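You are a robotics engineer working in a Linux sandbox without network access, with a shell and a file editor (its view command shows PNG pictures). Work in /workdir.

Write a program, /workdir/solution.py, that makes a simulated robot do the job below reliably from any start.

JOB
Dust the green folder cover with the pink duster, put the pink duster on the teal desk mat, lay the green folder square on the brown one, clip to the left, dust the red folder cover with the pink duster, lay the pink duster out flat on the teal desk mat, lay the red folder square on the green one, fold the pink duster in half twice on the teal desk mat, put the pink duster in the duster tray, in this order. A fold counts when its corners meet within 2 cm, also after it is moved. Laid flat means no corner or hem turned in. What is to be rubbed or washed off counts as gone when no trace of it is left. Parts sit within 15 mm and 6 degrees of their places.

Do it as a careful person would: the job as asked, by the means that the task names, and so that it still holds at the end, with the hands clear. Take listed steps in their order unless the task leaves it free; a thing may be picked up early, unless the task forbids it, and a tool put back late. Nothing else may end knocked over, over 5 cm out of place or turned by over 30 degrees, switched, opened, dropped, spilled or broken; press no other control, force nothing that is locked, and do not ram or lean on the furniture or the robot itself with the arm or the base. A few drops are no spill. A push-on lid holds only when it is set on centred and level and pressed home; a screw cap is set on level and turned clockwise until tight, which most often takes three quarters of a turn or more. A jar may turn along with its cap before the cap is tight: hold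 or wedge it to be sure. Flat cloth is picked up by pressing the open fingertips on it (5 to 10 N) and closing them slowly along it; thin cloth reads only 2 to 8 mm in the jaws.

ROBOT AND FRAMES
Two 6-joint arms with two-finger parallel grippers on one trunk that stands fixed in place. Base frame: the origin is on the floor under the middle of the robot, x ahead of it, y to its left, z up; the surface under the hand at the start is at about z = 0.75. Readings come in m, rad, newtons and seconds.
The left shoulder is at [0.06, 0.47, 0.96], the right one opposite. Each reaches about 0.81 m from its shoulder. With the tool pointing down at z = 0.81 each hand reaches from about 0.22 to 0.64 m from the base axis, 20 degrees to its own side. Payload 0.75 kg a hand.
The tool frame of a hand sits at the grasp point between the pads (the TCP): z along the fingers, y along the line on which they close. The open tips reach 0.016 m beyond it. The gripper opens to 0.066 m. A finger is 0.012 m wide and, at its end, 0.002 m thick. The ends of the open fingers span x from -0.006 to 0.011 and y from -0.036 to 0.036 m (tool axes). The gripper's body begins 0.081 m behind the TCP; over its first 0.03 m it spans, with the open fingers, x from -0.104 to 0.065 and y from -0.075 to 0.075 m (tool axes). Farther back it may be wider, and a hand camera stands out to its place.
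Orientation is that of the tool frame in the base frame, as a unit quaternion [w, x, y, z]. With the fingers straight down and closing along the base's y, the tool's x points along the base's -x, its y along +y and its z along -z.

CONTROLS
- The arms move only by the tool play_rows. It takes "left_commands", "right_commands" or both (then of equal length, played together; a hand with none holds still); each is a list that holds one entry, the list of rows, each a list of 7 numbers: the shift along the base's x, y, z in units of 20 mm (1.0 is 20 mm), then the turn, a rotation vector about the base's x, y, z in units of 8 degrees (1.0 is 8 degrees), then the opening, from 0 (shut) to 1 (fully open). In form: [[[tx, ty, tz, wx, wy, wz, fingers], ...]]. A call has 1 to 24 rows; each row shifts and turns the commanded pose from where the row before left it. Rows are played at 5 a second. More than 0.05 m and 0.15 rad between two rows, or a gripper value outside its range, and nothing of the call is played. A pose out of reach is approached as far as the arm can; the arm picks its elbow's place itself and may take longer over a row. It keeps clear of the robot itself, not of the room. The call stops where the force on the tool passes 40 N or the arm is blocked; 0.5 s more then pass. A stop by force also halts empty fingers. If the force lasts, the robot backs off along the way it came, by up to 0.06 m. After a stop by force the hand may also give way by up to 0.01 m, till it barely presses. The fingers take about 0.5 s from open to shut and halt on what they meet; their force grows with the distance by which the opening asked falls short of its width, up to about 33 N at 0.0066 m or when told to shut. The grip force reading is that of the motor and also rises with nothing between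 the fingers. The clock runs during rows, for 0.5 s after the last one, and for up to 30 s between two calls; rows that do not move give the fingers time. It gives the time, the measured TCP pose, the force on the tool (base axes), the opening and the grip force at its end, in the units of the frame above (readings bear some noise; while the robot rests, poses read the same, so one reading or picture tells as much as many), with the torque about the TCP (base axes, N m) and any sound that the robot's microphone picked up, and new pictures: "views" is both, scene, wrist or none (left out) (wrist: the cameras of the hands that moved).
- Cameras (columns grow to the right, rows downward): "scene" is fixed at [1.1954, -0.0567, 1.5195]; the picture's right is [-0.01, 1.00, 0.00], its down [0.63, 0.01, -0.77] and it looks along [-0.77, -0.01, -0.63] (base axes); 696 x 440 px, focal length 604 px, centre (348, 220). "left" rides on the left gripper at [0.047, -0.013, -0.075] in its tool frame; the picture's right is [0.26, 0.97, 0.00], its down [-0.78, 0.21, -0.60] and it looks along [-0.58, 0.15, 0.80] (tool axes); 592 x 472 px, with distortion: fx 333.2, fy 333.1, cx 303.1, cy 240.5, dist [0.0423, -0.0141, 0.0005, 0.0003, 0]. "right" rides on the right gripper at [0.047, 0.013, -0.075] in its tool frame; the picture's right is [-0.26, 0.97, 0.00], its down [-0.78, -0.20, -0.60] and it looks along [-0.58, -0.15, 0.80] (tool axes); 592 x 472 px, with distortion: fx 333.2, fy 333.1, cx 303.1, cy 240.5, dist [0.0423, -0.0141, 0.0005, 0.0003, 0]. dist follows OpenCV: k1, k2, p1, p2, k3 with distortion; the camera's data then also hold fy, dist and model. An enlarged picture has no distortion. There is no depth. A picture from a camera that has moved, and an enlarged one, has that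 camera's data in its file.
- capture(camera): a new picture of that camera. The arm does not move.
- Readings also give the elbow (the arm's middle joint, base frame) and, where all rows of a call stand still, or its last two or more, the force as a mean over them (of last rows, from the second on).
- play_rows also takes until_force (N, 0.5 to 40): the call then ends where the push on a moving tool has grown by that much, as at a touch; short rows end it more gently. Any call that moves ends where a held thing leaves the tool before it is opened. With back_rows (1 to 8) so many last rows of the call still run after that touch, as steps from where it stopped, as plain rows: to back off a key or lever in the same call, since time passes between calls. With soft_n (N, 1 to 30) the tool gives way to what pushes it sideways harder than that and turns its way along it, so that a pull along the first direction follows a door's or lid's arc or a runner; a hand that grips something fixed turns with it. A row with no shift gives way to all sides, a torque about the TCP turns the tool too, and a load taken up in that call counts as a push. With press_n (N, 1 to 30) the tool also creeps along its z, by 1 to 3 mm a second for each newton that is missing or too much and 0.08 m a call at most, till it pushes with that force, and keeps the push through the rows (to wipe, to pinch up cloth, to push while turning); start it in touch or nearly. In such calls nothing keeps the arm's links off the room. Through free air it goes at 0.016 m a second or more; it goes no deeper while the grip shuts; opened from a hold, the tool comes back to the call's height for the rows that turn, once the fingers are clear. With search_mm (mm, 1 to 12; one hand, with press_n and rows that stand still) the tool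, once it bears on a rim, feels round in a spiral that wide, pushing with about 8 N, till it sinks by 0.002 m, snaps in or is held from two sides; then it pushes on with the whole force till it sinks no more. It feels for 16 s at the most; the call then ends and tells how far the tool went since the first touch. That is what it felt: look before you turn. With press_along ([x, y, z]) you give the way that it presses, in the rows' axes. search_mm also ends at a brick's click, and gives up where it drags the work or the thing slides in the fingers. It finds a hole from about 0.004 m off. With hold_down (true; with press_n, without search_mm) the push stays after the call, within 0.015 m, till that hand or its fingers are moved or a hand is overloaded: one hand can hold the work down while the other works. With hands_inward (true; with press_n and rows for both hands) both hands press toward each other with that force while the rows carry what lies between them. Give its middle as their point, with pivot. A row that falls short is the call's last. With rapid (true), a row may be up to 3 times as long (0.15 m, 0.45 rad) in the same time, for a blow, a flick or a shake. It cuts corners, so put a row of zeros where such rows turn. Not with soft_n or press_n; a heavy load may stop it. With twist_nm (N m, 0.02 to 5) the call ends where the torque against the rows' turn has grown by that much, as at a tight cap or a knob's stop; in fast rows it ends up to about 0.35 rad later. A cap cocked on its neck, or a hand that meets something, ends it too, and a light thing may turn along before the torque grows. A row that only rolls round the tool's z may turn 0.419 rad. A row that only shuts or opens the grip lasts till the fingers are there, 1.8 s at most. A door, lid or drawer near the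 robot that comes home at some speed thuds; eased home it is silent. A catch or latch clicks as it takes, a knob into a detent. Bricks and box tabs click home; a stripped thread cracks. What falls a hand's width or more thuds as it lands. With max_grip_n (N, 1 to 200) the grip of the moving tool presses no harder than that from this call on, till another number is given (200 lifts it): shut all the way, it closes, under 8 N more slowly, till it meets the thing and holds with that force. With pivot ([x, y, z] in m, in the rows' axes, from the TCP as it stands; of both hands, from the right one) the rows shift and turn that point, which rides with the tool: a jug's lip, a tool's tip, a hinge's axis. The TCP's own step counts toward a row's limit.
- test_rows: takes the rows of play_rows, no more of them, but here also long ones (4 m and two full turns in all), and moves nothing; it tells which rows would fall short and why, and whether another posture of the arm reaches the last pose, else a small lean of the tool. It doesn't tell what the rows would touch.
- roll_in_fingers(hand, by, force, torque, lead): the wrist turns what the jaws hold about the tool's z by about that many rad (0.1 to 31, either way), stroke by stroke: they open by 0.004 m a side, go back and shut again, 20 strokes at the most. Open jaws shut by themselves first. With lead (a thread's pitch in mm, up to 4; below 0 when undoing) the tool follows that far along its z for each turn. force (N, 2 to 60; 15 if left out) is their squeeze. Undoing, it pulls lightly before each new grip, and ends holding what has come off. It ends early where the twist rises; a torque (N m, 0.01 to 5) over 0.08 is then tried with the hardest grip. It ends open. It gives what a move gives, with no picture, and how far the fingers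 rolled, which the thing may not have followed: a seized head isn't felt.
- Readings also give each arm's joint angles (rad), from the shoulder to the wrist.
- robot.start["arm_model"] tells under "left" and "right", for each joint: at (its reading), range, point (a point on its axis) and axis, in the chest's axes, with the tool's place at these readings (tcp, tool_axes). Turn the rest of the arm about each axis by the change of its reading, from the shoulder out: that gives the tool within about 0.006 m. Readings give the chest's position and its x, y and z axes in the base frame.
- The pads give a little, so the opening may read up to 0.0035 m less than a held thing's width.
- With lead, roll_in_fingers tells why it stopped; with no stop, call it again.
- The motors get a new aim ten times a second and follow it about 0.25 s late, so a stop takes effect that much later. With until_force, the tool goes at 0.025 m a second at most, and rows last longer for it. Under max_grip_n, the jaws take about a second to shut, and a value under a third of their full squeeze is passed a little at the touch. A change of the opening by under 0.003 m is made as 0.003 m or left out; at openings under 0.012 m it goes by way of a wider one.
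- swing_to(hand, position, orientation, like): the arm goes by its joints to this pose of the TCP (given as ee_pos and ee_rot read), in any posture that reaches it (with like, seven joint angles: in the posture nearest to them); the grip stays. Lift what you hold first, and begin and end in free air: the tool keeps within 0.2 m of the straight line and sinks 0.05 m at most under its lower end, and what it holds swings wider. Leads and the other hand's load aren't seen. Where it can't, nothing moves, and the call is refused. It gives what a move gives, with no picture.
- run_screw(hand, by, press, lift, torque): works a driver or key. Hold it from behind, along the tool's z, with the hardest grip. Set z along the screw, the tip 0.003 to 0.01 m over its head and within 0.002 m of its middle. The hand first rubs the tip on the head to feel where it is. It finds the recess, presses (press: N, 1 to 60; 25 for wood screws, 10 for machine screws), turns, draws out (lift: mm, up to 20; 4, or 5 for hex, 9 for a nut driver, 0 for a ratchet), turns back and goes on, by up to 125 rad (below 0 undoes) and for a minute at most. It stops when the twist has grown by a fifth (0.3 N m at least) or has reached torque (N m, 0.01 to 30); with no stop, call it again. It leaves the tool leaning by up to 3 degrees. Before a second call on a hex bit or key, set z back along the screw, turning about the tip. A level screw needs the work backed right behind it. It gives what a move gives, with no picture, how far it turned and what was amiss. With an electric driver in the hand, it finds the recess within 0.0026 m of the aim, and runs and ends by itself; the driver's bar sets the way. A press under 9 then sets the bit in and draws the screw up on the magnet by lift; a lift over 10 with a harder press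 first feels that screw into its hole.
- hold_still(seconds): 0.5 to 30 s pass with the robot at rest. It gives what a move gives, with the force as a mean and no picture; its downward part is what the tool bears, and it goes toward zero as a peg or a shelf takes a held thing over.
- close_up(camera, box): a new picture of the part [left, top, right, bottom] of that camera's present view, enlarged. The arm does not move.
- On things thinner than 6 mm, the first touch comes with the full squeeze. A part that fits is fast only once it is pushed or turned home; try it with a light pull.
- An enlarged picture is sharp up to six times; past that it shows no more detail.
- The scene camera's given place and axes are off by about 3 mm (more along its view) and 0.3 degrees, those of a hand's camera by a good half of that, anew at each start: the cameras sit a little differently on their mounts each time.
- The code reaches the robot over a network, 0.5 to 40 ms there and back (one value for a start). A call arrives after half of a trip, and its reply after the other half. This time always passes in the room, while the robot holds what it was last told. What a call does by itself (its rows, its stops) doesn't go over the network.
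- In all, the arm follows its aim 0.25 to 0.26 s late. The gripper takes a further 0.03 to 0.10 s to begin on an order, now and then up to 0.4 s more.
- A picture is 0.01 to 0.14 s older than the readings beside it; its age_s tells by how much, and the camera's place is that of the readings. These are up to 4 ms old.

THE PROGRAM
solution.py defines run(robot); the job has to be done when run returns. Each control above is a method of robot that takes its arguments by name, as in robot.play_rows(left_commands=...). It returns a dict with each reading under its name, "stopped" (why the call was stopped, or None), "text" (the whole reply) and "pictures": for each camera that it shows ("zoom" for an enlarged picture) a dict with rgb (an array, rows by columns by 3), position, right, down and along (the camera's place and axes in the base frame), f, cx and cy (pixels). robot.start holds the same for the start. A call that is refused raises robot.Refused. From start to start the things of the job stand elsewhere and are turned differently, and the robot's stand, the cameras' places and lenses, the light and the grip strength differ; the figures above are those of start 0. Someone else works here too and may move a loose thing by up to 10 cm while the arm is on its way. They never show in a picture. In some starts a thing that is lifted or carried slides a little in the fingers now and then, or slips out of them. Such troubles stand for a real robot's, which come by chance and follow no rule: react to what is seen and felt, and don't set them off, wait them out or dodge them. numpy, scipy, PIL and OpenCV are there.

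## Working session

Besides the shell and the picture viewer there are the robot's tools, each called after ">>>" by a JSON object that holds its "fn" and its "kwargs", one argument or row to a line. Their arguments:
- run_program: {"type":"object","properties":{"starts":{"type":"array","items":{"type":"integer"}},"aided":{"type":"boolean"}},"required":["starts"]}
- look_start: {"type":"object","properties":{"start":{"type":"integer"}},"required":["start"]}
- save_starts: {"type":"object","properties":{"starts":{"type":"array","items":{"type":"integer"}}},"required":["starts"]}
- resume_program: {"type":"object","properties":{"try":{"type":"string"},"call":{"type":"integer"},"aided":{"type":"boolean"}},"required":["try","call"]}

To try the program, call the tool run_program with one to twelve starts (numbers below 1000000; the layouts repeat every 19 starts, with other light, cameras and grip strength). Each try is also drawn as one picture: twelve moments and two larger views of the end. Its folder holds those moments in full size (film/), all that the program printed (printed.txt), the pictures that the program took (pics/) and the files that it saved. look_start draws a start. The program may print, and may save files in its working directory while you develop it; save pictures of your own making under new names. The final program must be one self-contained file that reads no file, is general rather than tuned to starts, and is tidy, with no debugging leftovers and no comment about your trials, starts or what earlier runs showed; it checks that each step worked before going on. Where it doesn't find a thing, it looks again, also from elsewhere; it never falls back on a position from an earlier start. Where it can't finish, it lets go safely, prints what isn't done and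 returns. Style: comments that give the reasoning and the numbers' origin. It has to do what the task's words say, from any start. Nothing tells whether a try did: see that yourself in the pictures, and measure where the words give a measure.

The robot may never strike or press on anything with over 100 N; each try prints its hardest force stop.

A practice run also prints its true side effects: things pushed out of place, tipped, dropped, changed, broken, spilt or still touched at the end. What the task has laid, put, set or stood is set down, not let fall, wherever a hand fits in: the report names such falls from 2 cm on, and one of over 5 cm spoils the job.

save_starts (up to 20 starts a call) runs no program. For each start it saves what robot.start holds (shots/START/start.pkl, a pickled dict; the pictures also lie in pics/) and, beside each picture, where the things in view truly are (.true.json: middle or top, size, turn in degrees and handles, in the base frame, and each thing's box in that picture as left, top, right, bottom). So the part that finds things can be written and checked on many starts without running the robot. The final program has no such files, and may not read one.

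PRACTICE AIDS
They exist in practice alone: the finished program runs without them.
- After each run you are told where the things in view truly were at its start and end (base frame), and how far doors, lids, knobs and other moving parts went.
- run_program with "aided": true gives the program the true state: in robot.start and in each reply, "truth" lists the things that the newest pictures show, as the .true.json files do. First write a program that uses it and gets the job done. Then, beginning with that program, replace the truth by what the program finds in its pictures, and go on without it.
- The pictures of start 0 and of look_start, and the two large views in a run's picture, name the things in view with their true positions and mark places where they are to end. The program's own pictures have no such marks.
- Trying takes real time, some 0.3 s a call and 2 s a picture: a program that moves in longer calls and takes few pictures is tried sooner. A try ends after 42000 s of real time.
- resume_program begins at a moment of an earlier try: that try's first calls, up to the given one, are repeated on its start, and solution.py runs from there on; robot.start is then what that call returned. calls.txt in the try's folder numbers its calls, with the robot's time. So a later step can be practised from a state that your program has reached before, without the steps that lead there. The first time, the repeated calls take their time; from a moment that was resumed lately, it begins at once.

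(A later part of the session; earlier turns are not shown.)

```bash
cd /workdir; ls -la . dev; nproc; free -g
```

```text
.:
total 96
drwxr-xr-x  9 agent agent  4096 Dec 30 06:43 .
drwxr-xr-x 22 root  root   4096 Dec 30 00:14 ..
drwxr-xr-x  2 agent agent  4096 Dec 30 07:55 __pycache__
drwxr-xr-x  2 agent agent  4096 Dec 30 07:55 dev
drwxr-xr-x  2 agent agent  4096 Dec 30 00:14 pics
drwxr-xr-x 58 agent agent  4096 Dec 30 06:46 runs
drwxr-xr-x 21 agent agent  4096 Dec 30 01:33 shots
-rw-r--r--  1 agent agent 49430 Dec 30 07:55 solution.py
drwxr-xr-x  3 agent agent  4096 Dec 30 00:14 start0
drwxr-xr-x  2 agent agent  4096 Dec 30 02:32 tmp

dev:
total 180
drwxr-xr-x 2 agent agent  4096 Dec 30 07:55 .
drwxr-xr-x 9 agent agent  4096 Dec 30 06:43 ..
-rw-r--r-- 1 agent agent  2718 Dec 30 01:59 base0.py
-rwxr-xr-x 1 agent agent   152 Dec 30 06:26 build.sh
-rwxr-xr-x 1 agent agent   151 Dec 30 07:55 build2.sh
-rw-r--r-- 1 agent agent  2746 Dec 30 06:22 cal1.py
-rw-r--r-- 1 agent agent   802 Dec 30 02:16 dustmap.py
-rw-r--r-- 1 agent agent  2582 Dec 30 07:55 fake.py
-rw-r--r-- 1 agent agent   588 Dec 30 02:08 fitk.py
-rw-r--r-- 1 agent agent  1569 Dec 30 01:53 kin.py
-rw-r--r-- 1 agent agent  1279 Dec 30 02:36 lib.py
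-rw-r--r-- 1 agent agent  1761 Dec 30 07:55 m_dbg.py
-rw-r--r-- 1 agent agent 21603 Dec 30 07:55 m_job.py
-rw-r--r-- 1 agent agent  2777 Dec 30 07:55 m_kin.py
-rw-r--r-- 1 agent agent  7956 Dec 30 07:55 m_move.py
-rw-r--r-- 1 agent agent 11139 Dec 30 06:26 m_see.py
-rw-r--r-- 1 agent agent   929 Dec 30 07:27 rel.py
-rw-r--r-- 1 agent agent   831 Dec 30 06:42 sheet.py
-rw-r--r-- 1 agent agent  1401 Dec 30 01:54 t1.py
-rw-r--r-- 1 agent agent  1042 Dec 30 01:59 t2.py
-rw-r--r-- 1 agent agent   833 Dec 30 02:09 t3.py
-rw-r--r-- 1 agent agent  6961 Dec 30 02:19 t4.py
-rw-r--r-- 1 agent agent  6342 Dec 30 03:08 t5.py
-rw-r--r-- 1 agent agent  4885 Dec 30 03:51 t6.py
-rw-r--r-- 1 agent agent  5896 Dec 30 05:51 t7.py
-rw-r--r-- 1 agent agent  4854 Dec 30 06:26 t8.py
-rw-r--r-- 1 agent agent  4300 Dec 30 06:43 t9.py
-rw-r--r-- 1 agent agent  3401 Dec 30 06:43 t_base.py
-rw-r--r-- 1 agent agent   947 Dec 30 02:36 tv1.py
-rw-r--r-- 1 agent agent  4194 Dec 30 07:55 x1.py
2
               total        used        free      shared  buff/cache   available
Mem:               3           0           3           0           0           3
Swap:              0           0           0
```

```bash
cd /workdir; cat dev/m_kin.py dev/m_move.py
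```

```text
import copy
import re

import numpy as np
import cv2
from scipy import ndimage, optimize
from scipy.spatial.transform import Rotation

LEFT, RIGHT = "left", "right"
X, Y, Z = np.eye(3)
TIP = 0.016             # the fingertips lie this far beyond the TCP
JAW = 0.066             # full opening

# Link lengths and joint ranges as given in robot.start["arm_model"].
SHOULDER = {LEFT: np.array([0.06, 0.47, 0.96]), RIGHT: np.array([0.06, -0.47, 0.96])}
UPPER_ARM, FOREARM, HAND = 0.3059, 0.3000, 0.1997
UPPER_ARM_AT_ZERO = 1.3747          # elevation of the upper arm when its joint reads zero
JOINT_LOW = np.array([-3.05, -1.81, 0.035, -3.05, -1.83, -3.05])
JOINT_HIGH = np.array([3.05, 1.22, 3.10, 3.05, 2.19, 3.05])
LINK_TO_TOOL = np.array([[0.0, 0, 1], [0, 1, 0], [-1, 0, 0]])
WRIST_REACH = 0.590                 # short of the stretched arm (0.606), where it cannot be steered
DOWN = np.diag([-1.0, 1.0, -1.0])   # fingers down, closing along y


def vec(*values):
    return np.array(values, float)


def unit(v):
    return np.asarray(v, float) / np.linalg.norm(v)


def turn(axis, angle):
    return Rotation.from_rotvec(np.asarray(axis, float) * angle).as_matrix()


def turn_between(a, b):
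    """Rotation vector, in base axes, that takes orientation a to b."""
    return Rotation.from_matrix(b @ a.T).as_rotvec()


def forward(side, q):
    """TCP, tool axes and Jacobian for joint angles in the right arm's sense."""
    yaw = turn(Z, q[0])
    upper = yaw @ turn(Y, q[1] - UPPER_ARM_AT_ZERO)
    fore = yaw @ turn(Y, q[1] + q[2] - np.pi / 2)
    link = fore @ turn(X, q[3]) @ turn(Y, q[4])
    shoulder = SHOULDER[side]
    elbow = shoulder + UPPER_ARM * upper[:, 0]
    wrist = elbow + FOREARM * fore[:, 0]
    tcp = wrist + HAND * link[:, 0]
    axes = [Z, yaw[:, 1], yaw[:, 1], fore[:, 0], link[:, 1], link[:, 0]]
    points = [shoulder, shoulder, elbow, wrist, wrist, wrist]
    jacobian = np.array([np.r_[np.cross(a, tcp - p), a] for a, p in zip(axes, points)]).T
    return tcp, link @ turn(X, q[5]) @ LINK_TO_TOOL, jacobian


def inverse(side, tcp, rot):
    """Joint angles with the elbow up and the wrist bent downward."""
    to_wrist = tcp - HAND * rot[:, 2] - SHOULDER[side]
    length = min(np.linalg.norm(to_wrist), UPPER_ARM + FOREARM - 1e-6)
    slope = np.arctan2(to_wrist[2], np.hypot(*to_wrist[:2]))
    upper = slope + np.arccos((UPPER_ARM**2 + length**2 - FOREARM**2) / (2 * UPPER_ARM * length))
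    fore = slope - np.arccos((FOREARM**2 + length**2 - UPPER_ARM**2) / (2 * FOREARM * length))
    yaw = np.arctan2(to_wrist[1], to_wrist[0])
    wrist = (turn(Z, yaw) @ turn(Y, -fore)).T @ rot @ LINK_TO_TOOL.T
    pitch = UPPER_ARM_AT_ZERO - upper
    return np.r_[yaw, pitch, np.pi / 2 - pitch - fore, Rotation.from_matrix(wrist).as_euler("XYX")]


# ----------------------------------------------------------------------------- moving

ROW_SHIFT, ROW_TURN = 0.020, np.radians(8)      # units of a row
MAX_SHIFT, MAX_TURN = 0.045, 0.14               # per row, just under the robot's limits
ROWS_PER_CALL = 24
EMPTY = 0.0015                                  # shut jaws read 0 when empty, 2.4 mm or more on cloth


class Failed(Exception):
    """A step did not come out as it should."""


class Slipped(Failed):
    pass


class Blocked(Failed):
    pass


def pointing(yaw=0.0, lean=0.0, toward=0.0):
    """Fingers down, closing along y turned by yaw, the tips leaning toward an azimuth (degrees)."""
    azimuth = np.radians(toward)
    axis = vec(np.sin(azimuth), -np.cos(azimuth), 0)
    return turn(axis, np.radians(lean)) @ turn(Z, np.radians(yaw)) @ DOWN


class Path:
    """Poses of the point between the fingertips, one for each row."""

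    def __init__(self, hand):
        self.hand, self.side = hand, hand.side
        self.tip, self.rot, self.grip = hand.aim, hand.aim_rot, hand.grip
        self.poses = []

    def to(self, tip=None, rot=None, grip=None, step=MAX_SHIFT, rows=1):
        tip = self.tip if tip is None else np.array(tip, float)
        rot = self.hand.within_reach(tip, self.rot if rot is None else rot)
        grip = self.grip if grip is None else grip
        shift, rotation = tip - self.tip, turn_between(self.rot, rot)
        rows = int(np.ceil(max(rows, np.linalg.norm(shift) / step, np.linalg.norm(rotation) / 0.11) - 1e-6))
        for share in np.arange(1, rows + 1) / rows:
            place = self.tip + share * shift
            self.poses.append((place, self.hand.within_reach(place, turn(rotation, share) @ self.rot),
                               self.grip + share * (grip - self.grip)))
        self.tip, self.rot, self.grip = tip, rot, grip
        return self

    def by(self, shift, **how):
        return self.to(self.tip + shift, **how)


class Hand:
    """One arm: where it is, and its aim, which the soft joints follow only roughly.
    Both are true poses, that is the readings corrected by the hand's tilt and shift."""

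    def __init__(self, robot, side):
        self.robot, self.side = robot, side
        self.tilt, self.shift = np.eye(3), np.zeros(3)
        self.calibrated = self.holding = False
        self.read(robot.start)
        self.aim, self.aim_rot, self.grip = self.tip, self.rot, min(self.width, JAW)

    def read(self, reply):
        w, x, y, z = reply[self.side + "_ee_rot"]
        self.rot = self.tilt @ Rotation.from_quat([x, y, z, w]).as_matrix()
        self.tip = reply[self.side + "_ee_pos"] + self.shift + TIP * self.rot[:, 2]
        self.picture = reply.get("pictures", {}).get(self.side)
        self.force = np.array(reply.get(self.side + "_mean force") or reply[self.side + "_force"])
        self.width = reply[self.side + "_gripper_width"]

    @property
    def tcp(self):
        return self.tip - TIP * self.rot[:, 2]

    def view(self):
        """What the hand's camera sees now."""
        if self.picture is None:
            self.picture = self.robot.capture(camera=self.side)["pictures"][self.side]
        return View(self.picture).corrected(self.tilt, self.tcp - self.shift, self.shift)

    def correct(self, rotation, shift):
        """Take note that the hand truly stands turned about its TCP and shifted by this much more."""
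        self.tip = self.tip + shift + TIP * (rotation @ self.rot - self.rot)[:, 2]
        self.aim = self.aim + shift + TIP * (rotation @ self.aim_rot - self.aim_rot)[:, 2]
        self.rot, self.aim_rot = rotation @ self.rot, rotation @ self.aim_rot
        self.tilt, self.shift = rotation @ self.tilt, self.shift + shift

    def within_reach(self, tip, rot, axis=None, reach=WRIST_REACH):
        """The orientation, leant outward (about axis, if given) no more than reaching the tip needs."""
        to_tip = tip - self.shift - SHOULDER[self.side]
        best = np.cross(rot[:, 2], to_tip)
        axis = unit(best) if axis is None else unit(axis) * np.sign(axis @ best)
        leant = Rotation.from_rotvec(np.outer(np.radians(np.arange(0, 75, 0.5)), axis)).as_matrix() @ rot
        distances = np.linalg.norm(to_tip - TIP * leant[:, :, 2] - HAND * leant[:, :, 2] @ self.tilt, axis=1)
        good = np.flatnonzero(distances <= reach)
        return leant[good[0] if len(good) else distances.argmin()]

    def path(self):
        return Path(self)

    def rows(self, poses):
        rows, tcp, rot = [], self.aim - TIP * self.aim_rot[:, 2], self.aim_rot
        for tip, next_rot, grip in poses:
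            shift, rotation = tip - TIP * next_rot[:, 2] - tcp, turn_between(rot, next_rot)
            shift *= min(1, 0.0499 / max(np.linalg.norm(shift), 1e-9))
            rotation *= min(1, 0.149 / max(np.linalg.norm(rotation), 1e-9))
            rows.append([*(shift / ROW_SHIFT).tolist(), *(rotation @ self.tilt / ROW_TURN).tolist(), float(np.clip(grip / JAW, 0, 1))])
            tcp, rot = tcp + shift, turn(rotation, 1) @ rot
        return rows, tcp + TIP * rot[:, 2], rot

    def to(self, tip=None, rot=None, grip=None, step=MAX_SHIFT, rows=1, **options):
        return play(self.path().to(tip, rot, grip, step, rows), **options)

    def by(self, shift, **how):
        return self.to(self.aim + shift, **how)


def play(*paths, **options):
    """Follow the paths of one or both hands together. Goes on past a row that falls short of reach and
    past a shift of the load in the jaws; raises Slipped at a lost load and Blocked at any other stop."""
    length = max(len(path.poses) for path in paths)
    for path in paths:
        path.poses += [(path.tip, path.rot, path.grip)] * (length - len(path.poses))
    done = 0
    while done < length:
        plans = [path.hand.rows(path.poses[done:done + ROWS_PER_CALL]) for path in paths]
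        commands = {path.side + "_commands": [plan[0]] for path, plan in zip(paths, plans)}
        reply = paths[0].hand.robot.play_rows(**commands, **options)
        stop = reply["stopped"]
        last = re.search(r"row (\d+)", stop or reply["text"]) if stop or "out of reach" in reply["text"] else None
        played = max(1, int(last[1])) if last else len(plans[0][0])
        for path, (rows, end, end_rot) in zip(paths, plans):
            hand = path.hand
            hand.read(reply)
            hand.grip = rows[min(played, len(rows)) - 1][6] * JAW
            hand.aim, hand.aim_rot = (hand.tip, hand.rot) if stop or last else (end, end_rot)
            trace(hand, reply, options)
        done += played
        if any(path.hand.holding and path.hand.width < EMPTY for path in paths):
            raise Slipped("what was held slipped out of the fingers")
        if stop and "left the tool" not in stop:
            raise Blocked(stop)


def in_step(*moves, step=MAX_SHIFT, rows=1):
    """Extend several paths, each given as (path, tip, rot), so that they arrive together."""
    for path, tip, rot in moves:
        rot = path.hand.within_reach(tip, path.rot if rot is None else rot)
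        rows = max(rows, np.linalg.norm(tip - path.tip) / step, np.linalg.norm(turn_between(path.rot, rot)) / 0.11)
    for path, tip, rot in moves:
        path.to(tip, rot, rows=rows)


def steer(*goals, step=0.012, **options):
    """Move hands to goals, each (hand, tip, rot), aiming beyond them by as much as they now lag."""
    moves = [(hand.path(), tip + np.clip(hand.aim - hand.tip, -0.025, 0.025), hand.aim_rot @ hand.rot.T @ rot)
             for hand, tip, rot in goals]
    in_step(*moves, step=step)
    play(*[path for path, _, _ in moves], **options)


def travel(ends, offsets, step=0.025):
    """Move hands together along the same offsets from their ends, each (hand, tip, rot)."""
    paths = [hand.path() for hand, _, _ in ends]
    for offset in offsets:
        in_step(*[(path, tip + offset, rot) for path, (_, tip, rot) in zip(paths, ends)], step=step)
    play(*paths)
```

```bash
cd /workdir; cat dev/m_see.py dev/m_dbg.py
```

```text
# ----------------------------------------------------------------------------- seeing

# Sizes (length along x, width along y) and heights of the things of the job, in m.
TABLE_TOP, MAT_TOP, CLOTH_TOP = 0.750, 0.754, 0.759
MAT_SIZE, FOLDER_SIZE, TRAY_SIZE = (0.33, 0.37), (0.365, 0.233), (0.29, 0.225)
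FOLDER_THICKNESS, TAB, TRAY_TOP = 0.014, 0.011, 0.785
DESK = (0.12, 0.90, -0.90, 0.55)        # the part of the desk that is searched: x and y ranges


class Pose:
    """Where a flat thing lies: its middle, at the height of its top, and its turn about z."""

    def __init__(self, x, y, z, yaw):
        self.middle, self.yaw = vec(x, y, z), yaw
        self.axes = turn(Z, yaw)
        self.ahead, self.left = self.axes[:, 0], self.axes[:, 1]

    def at(self, ahead, left, up=0.0):
        return self.middle + self.axes @ vec(ahead, left, up)

    def local(self, point):
        return (point - self.middle) @ self.axes

    def moved(self, x, y, yaw=0.0, z=0.0):
        return Pose(*(self.middle + vec(x, y, z)), self.yaw + yaw)


class View:
    """A picture with its camera; tells where points of the base frame lie in it."""

    def __init__(self, picture):
        self.rgb = np.asarray(picture["rgb"], np.float32)
        self.position = np.array(picture["position"], float)
        self.axes = np.array([picture["right"], picture["down"], picture["along"]], float)
        self.focal = vec(picture["f"], picture.get("fy", picture["f"]))
        self.centre = vec(picture["cx"], picture["cy"])
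        self.dist = np.array(picture.get("dist", np.zeros(5)), float)

    def corrected(self, rotation=np.eye(3), about=np.zeros(3), shift=np.zeros(3)):
        """The same picture from a camera turned about a point and shifted."""
        view = copy.copy(self)
        view.position = about + rotation @ (self.position - about) + shift
        view.axes = self.axes @ rotation.T
        return view

    def pixels(self, points):
        local = (np.asarray(points) - self.position) @ self.axes.T
        flat = local[..., :2] / np.maximum(local[..., 2:], 1e-3)
        square = np.minimum((flat**2).sum(-1, keepdims=True), 2.5)
        # The tangential terms shift a point by under half a pixel and are left out.
        return flat * (1 + self.dist[0] * square + self.dist[1] * square**2) * self.focal + self.centre - 0.5

    def sample(self, image, points):
        """Values of a picture-sized array at the points; NaN outside the picture."""
        uv = self.pixels(points)
        return ndimage.map_coordinates(image, [uv[..., 1], uv[..., 0]], order=1, cval=np.nan, output=np.float32)

    def box(self, points, margin=6):
        uv = self.pixels(points)
        size = self.rgb.shape[1::-1]
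        low = np.clip(uv.min(0) - margin, 0, np.subtract(size, 40))
        high = np.clip(uv.max(0) + margin, low + 40, size)
        return [int(v) for v in (*low, *high)]


def ramp(value, low, high):
    return np.clip((value - low) / (high - low), 0, 1)


def likeness(view, colour):
    """How much each pixel has the colour, 0 to 1. Ratios of channels stand up to exposure, and the
    limits lie midway between the things' own ratios, which leaves room for a colour cast."""
    r, g, b = np.moveaxis(cv2.GaussianBlur(view.rgb, (0, 0), 0.8) + 8, -1, 0)
    green_red, green_blue = np.log(g / r), np.log(g / b)
    if colour == "teal":
        return ramp(green_red, 0.15, 0.40) * ramp(green_blue, 0.42, 0.28)
    if colour == "green":
        return ramp(green_red, 0.20, 0.45) * ramp(green_blue, 0.24, 0.36)
    if colour == "red":
        return ramp(-green_red, 0.60, 0.80) * ramp(green_blue, 0.45, 0.30) * ramp(r, 45, 70)
    if colour == "brown":
        return ramp(-green_red, 0.12, 0.25) * ramp(green_blue, 0.20, 0.40) * ramp(r, 75, 100)
    return ramp(np.minimum(np.minimum(r, g), b), 65, 105) * ramp(green_red, 0.30, 0.18) * ramp(green_blue, 0.40, 0.28)


class Plan:
    """A level grid in the base frame, to look at a picture from above."""

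    def __init__(self, pose, x0, x1, y0, y1, cell):
        self.cell = cell
        ahead, left = np.meshgrid(np.arange(x0, x1, cell), np.arange(y0, y1, cell), indexing="ij")
        self.local = np.stack([ahead, left, np.zeros_like(left)], -1)
        self.points = pose.middle + self.local @ pose.axes.T

    @classmethod
    def of_desk(cls, height, cell=0.004):
        return cls(Pose(0, 0, height, 0), *DESK, cell)


def largest_patch(mask):
    labels, count = ndimage.label(mask)
    return labels == 1 + np.bincount(labels.ravel())[1:].argmax() if count else mask


def outline(corners, spacing=0.008):
    """Points along a counter-clockwise polygon, with their outward normals."""
    corners = np.array([(*corner, 0.0) for corner in corners])
    points, normals = [], []
    for a, b in zip(corners, np.roll(corners, -1, 0)):
        count = max(1, int(np.linalg.norm(b - a) / spacing))
        points += [a + (b - a) * (i + 0.5) / count for i in range(count)]
        normals += [np.cross(unit(b - a), Z)] * count
    return np.array(points), np.array(normals)


def rectangle(length, width):
    return [(length / 2, -width / 2), (length / 2, width / 2), (-length / 2, width / 2), (-length / 2, -width / 2)]


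MAT_OUTLINE = outline(rectangle(*MAT_SIZE))
TRAY_OUTLINE = outline(rectangle(*TRAY_SIZE))
FOLDER_OUTLINE = outline(rectangle(*FOLDER_SIZE)[:3] + [
    (-FOLDER_SIZE[0] / 2, -FOLDER_SIZE[1] / 2 - TAB), (-0.008, -FOLDER_SIZE[1] / 2 - TAB), (0.002, -FOLDER_SIZE[1] / 2)])


def edge_contrast(view, image, pose, shape, gap, thickness=0.0):
    """Mean of inside less outside along a thing's silhouette; it peaks at the thing's true pose.
    On sides that face the camera the silhouette runs along the thing's foot."""
    points, normals = pose.middle + shape[0] @ pose.axes.T, shape[1] @ pose.axes.T
    points = points - thickness * Z * (((view.position - points) * normals).sum(1, keepdims=True) > 0)
    offsets = gap * vec(0.2, 0.6, 1.0)[:, None, None] * normals
    values = view.sample(image, np.array([points - offsets, points + offsets]))
    return np.nan_to_num(values[0] - values[1]).mean()


def climb(score, start, steps, gaps):
    """Maximise score(parameters, gap) by pattern search; the steps shrink with the gap."""
    best = np.array(start, float)
    for gap in gaps:
        value = score(best, gap)
        for scale in (0.6, 0.3, 0.12):
            for _ in range(25):
                moves = np.diag(steps) * gap * scale
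                trials = np.r_[best + moves, best - moves]
                values = np.array([score(trial, gap) for trial in trials])
                # Moving along all rising axes at once gets along ridges that no single axis follows.
                slope = values[:len(best)] - values[len(best):]
                joint = best + slope / (np.abs(slope).max() + 1e-12) @ moves
                trials, values = np.r_[trials, [joint]], np.r_[values, score(joint, gap)]
                if values.max() <= value + 1e-6:
                    break
                best, value = trials[values.argmax()], values.max()
    return best, value


def fit_pose(view, image, guess, shape, thickness, gaps=(0.016, 0.008, 0.004)):
    def score(change, gap):
        return edge_contrast(view, image, guess.moved(*change), shape, gap, thickness)

    change, value = climb(score, np.zeros(3), (1, 1, 6), gaps)
    return guess.moved(*change), value


def search_pose(view, image, height, size, shape, thickness, turns=range(-45, 46, 3)):
    """Try the thing's outline all over the desk, then refine the best places."""
    plan = Plan.of_desk(height - thickness / 2)
    seen = view.sample(image, plan.points)
    known, seen = np.isfinite(seen).astype(np.float32), np.nan_to_num(seen)
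    found = []
    for yaw in np.radians(turns):
        window = Plan(Pose(0, 0, 0, -yaw), -0.24, 0.2401, -0.24, 0.2401, plan.cell).points
        outside = np.maximum(np.abs(window[..., 0]) - size[0] / 2, np.abs(window[..., 1]) - size[1] / 2)
        kernel = np.where(np.abs(outside) < 0.018, -np.sign(outside), 0).astype(np.float32)
        match = cv2.filter2D(seen - 0.5 * known, -1, kernel, borderType=cv2.BORDER_CONSTANT)
        found.append((match.max(), Pose(*plan.points.reshape(-1, 3)[match.argmax(), :2], height, yaw)))
    found.sort(key=lambda entry: -entry[0])
    return max((fit_pose(view, image, pose, shape, thickness) for _, pose in found[:3]), key=lambda entry: entry[1])


# The open fingers as the right hand's camera sees them (pixels); the left hand's are their mirror image.
FINGERS = ([(0, 285), (190, 192), (205, 225), (155, 472), (0, 472)], [(405, 128), (606, 135), (606, 472), (580, 472), (405, 170)])


def without_fingers(image, side):
    mask = np.zeros(image.shape, np.uint8)
    for finger in map(np.array, FINGERS):
        cv2.fillPoly(mask, [(finger if side == RIGHT else (606, 0) + finger * (-1, 1)).astype(np.int32)], 1)
    return np.where(cv2.dilate(mask, np.ones((25, 25), np.uint8)), np.nan, image)


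def find_edges(view, image, points, normals, reach):
    """For each outline point, the pixel along its normal where the image falls off most steeply."""
    uv = view.pixels(points)
    along = view.pixels(points + 0.001 * np.cross(Z, normals)) - uv
    across = along[:, ::-1] * (1, -1) / (np.linalg.norm(along, axis=1, keepdims=True) + 1e-12)
    across *= np.sign((across * (view.pixels(points + 0.001 * normals) - uv)).sum(1, keepdims=True))
    steps = np.arange(-reach - 3, reach + 4.0)
    line = uv[:, None] + steps[None, :, None] * across[:, None]
    profile = ndimage.map_coordinates(image, [line[..., 1], line[..., 0]], order=1, cval=np.nan)
    fall = np.nan_to_num(sum(profile[:, i:i - 6] - profile[:, 6 - i:len(steps) - i] for i in range(3))) / 3
    steps = steps[3:-3]
    best = (fall - 0.002 * np.abs(steps)).argmax(1)
    found = (fall[np.arange(len(best)), best] > 0.45) & ((points - view.position) @ view.axes[2] > 0.03)
    weight = np.where(np.abs(steps - steps[best][:, None]) <= 2, np.maximum(fall - 0.3, 0), 0)
    offset = (weight * steps).sum(1) / (weight.sum(1) + 1e-9)
    return found, (uv + offset[:, None] * across)[found], across[found]


def fit_camera(view, image, pose, shape, tcp, doubt):
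    """Shift and turn of a hand that bring a known outline onto the edges in its picture, and the number of
    edge points that agree. doubt is how far off (m, rad) the hand may be; it settles what the edges leave open."""
    points, normals = pose.middle + shape[0] @ pose.axes.T, shape[1] @ pose.axes.T
    doubt, change = np.repeat(doubt, 3), np.zeros(6)

    def moved(change):
        return view.corrected(turn(change[3:], 1), tcp, change[:3])

    for reach in (45, 30, 16, 8, 5, 4):
        found, edges, across = find_edges(moved(change), image, points, normals, reach)

        def misfit(change):
            return np.r_[((moved(change).pixels(points[found]) - edges) * across).sum(1) / 2, change / doubt]

        fit = optimize.least_squares(misfit, change, loss="soft_l1" if reach > 10 else "cauchy", x_scale=doubt)
        change = fit.x
    return turn(change[3:], 1), change[:3], int((np.abs(fit.fun[:-6]) < 0.5).sum())


import time, pickle, sys
np.set_printoptions(precision=4,suppress=True,linewidth=200)
LOG=[]; T0=time.time(); LAST={}
def note(*a):
    with open('trace.txt','a') as f: print(*a,file=f)
def mm(v): return np.round(np.asarray(v)*1000).astype(int).tolist()
def trace(h,l,options):
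    s=h.side; LAST.update(l)
    LOG.append((s,h.aim,h.aim_rot,{k:v for k,v in l.items() if k!='pictures'},options)); pickle.dump(LOG,open('log.pkl','wb'))
    f=sys._getframe(2)
    while f.f_code.co_name in('to','by','play','steer','travel','go'): f=f.f_back
    extra=(l['stopped'] or '')[:90]+' '.join(x[:110] for x in l['text'].split('\n') if 'reach' in x or 'sound' in x or 'heard' in x)
    note(f"{f.f_code.co_name[:10]}:{f.f_lineno} t={l['time_s']:.1f} {s[0]} {mm(h.tip)} e={mm(h.tip-h.aim)} ln={np.degrees(np.arccos(-h.rot[2,2])):.0f} F={np.round(h.force).astype(int).tolist()} w={h.width*1000:.1f} g={l[s+'_grasp_force']:.0f} {extra}".replace(', ',' '))
def zoom(robot,c,r=.15):
    if 'cam' not in LAST: LAST['cam']=robot.start['pictures']['scene'] if 'scene' in robot.start.get('pictures',{}) else robot.capture(camera='scene')['pictures']['scene']
    p=LAST['cam']
    d=np.array(c)-p['position']; a=d@p['along']; u=p['cx']+p['f']*(d@p['right'])/a; v=p['cy']+p['f']*(d@p['down'])/a; k=p['f']*r/a
    return robot.close_up(camera='scene',box=[int(max(0,u-k)),int(max(0,v-k*.63)),int(min(696,u+k)),int(min(440,v+k*.63))])
def truth(reply,name):
    return [t for t in reply['truth'] if t['name']==name and 'centre' in t][0]
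KEYS={(444,249):0,(444,271):1,(463,272):2,(436,216):3,(386,151):4,(399,188):5,(411,171):6,(458,252):7,(439,227):8,(451,164):9,(385,102):10,(504,257):11,(481,257):12,(499,256):13,(402,167):14,(439,226):15,(424,273):16,(491,262):17,(459,271):18}
```

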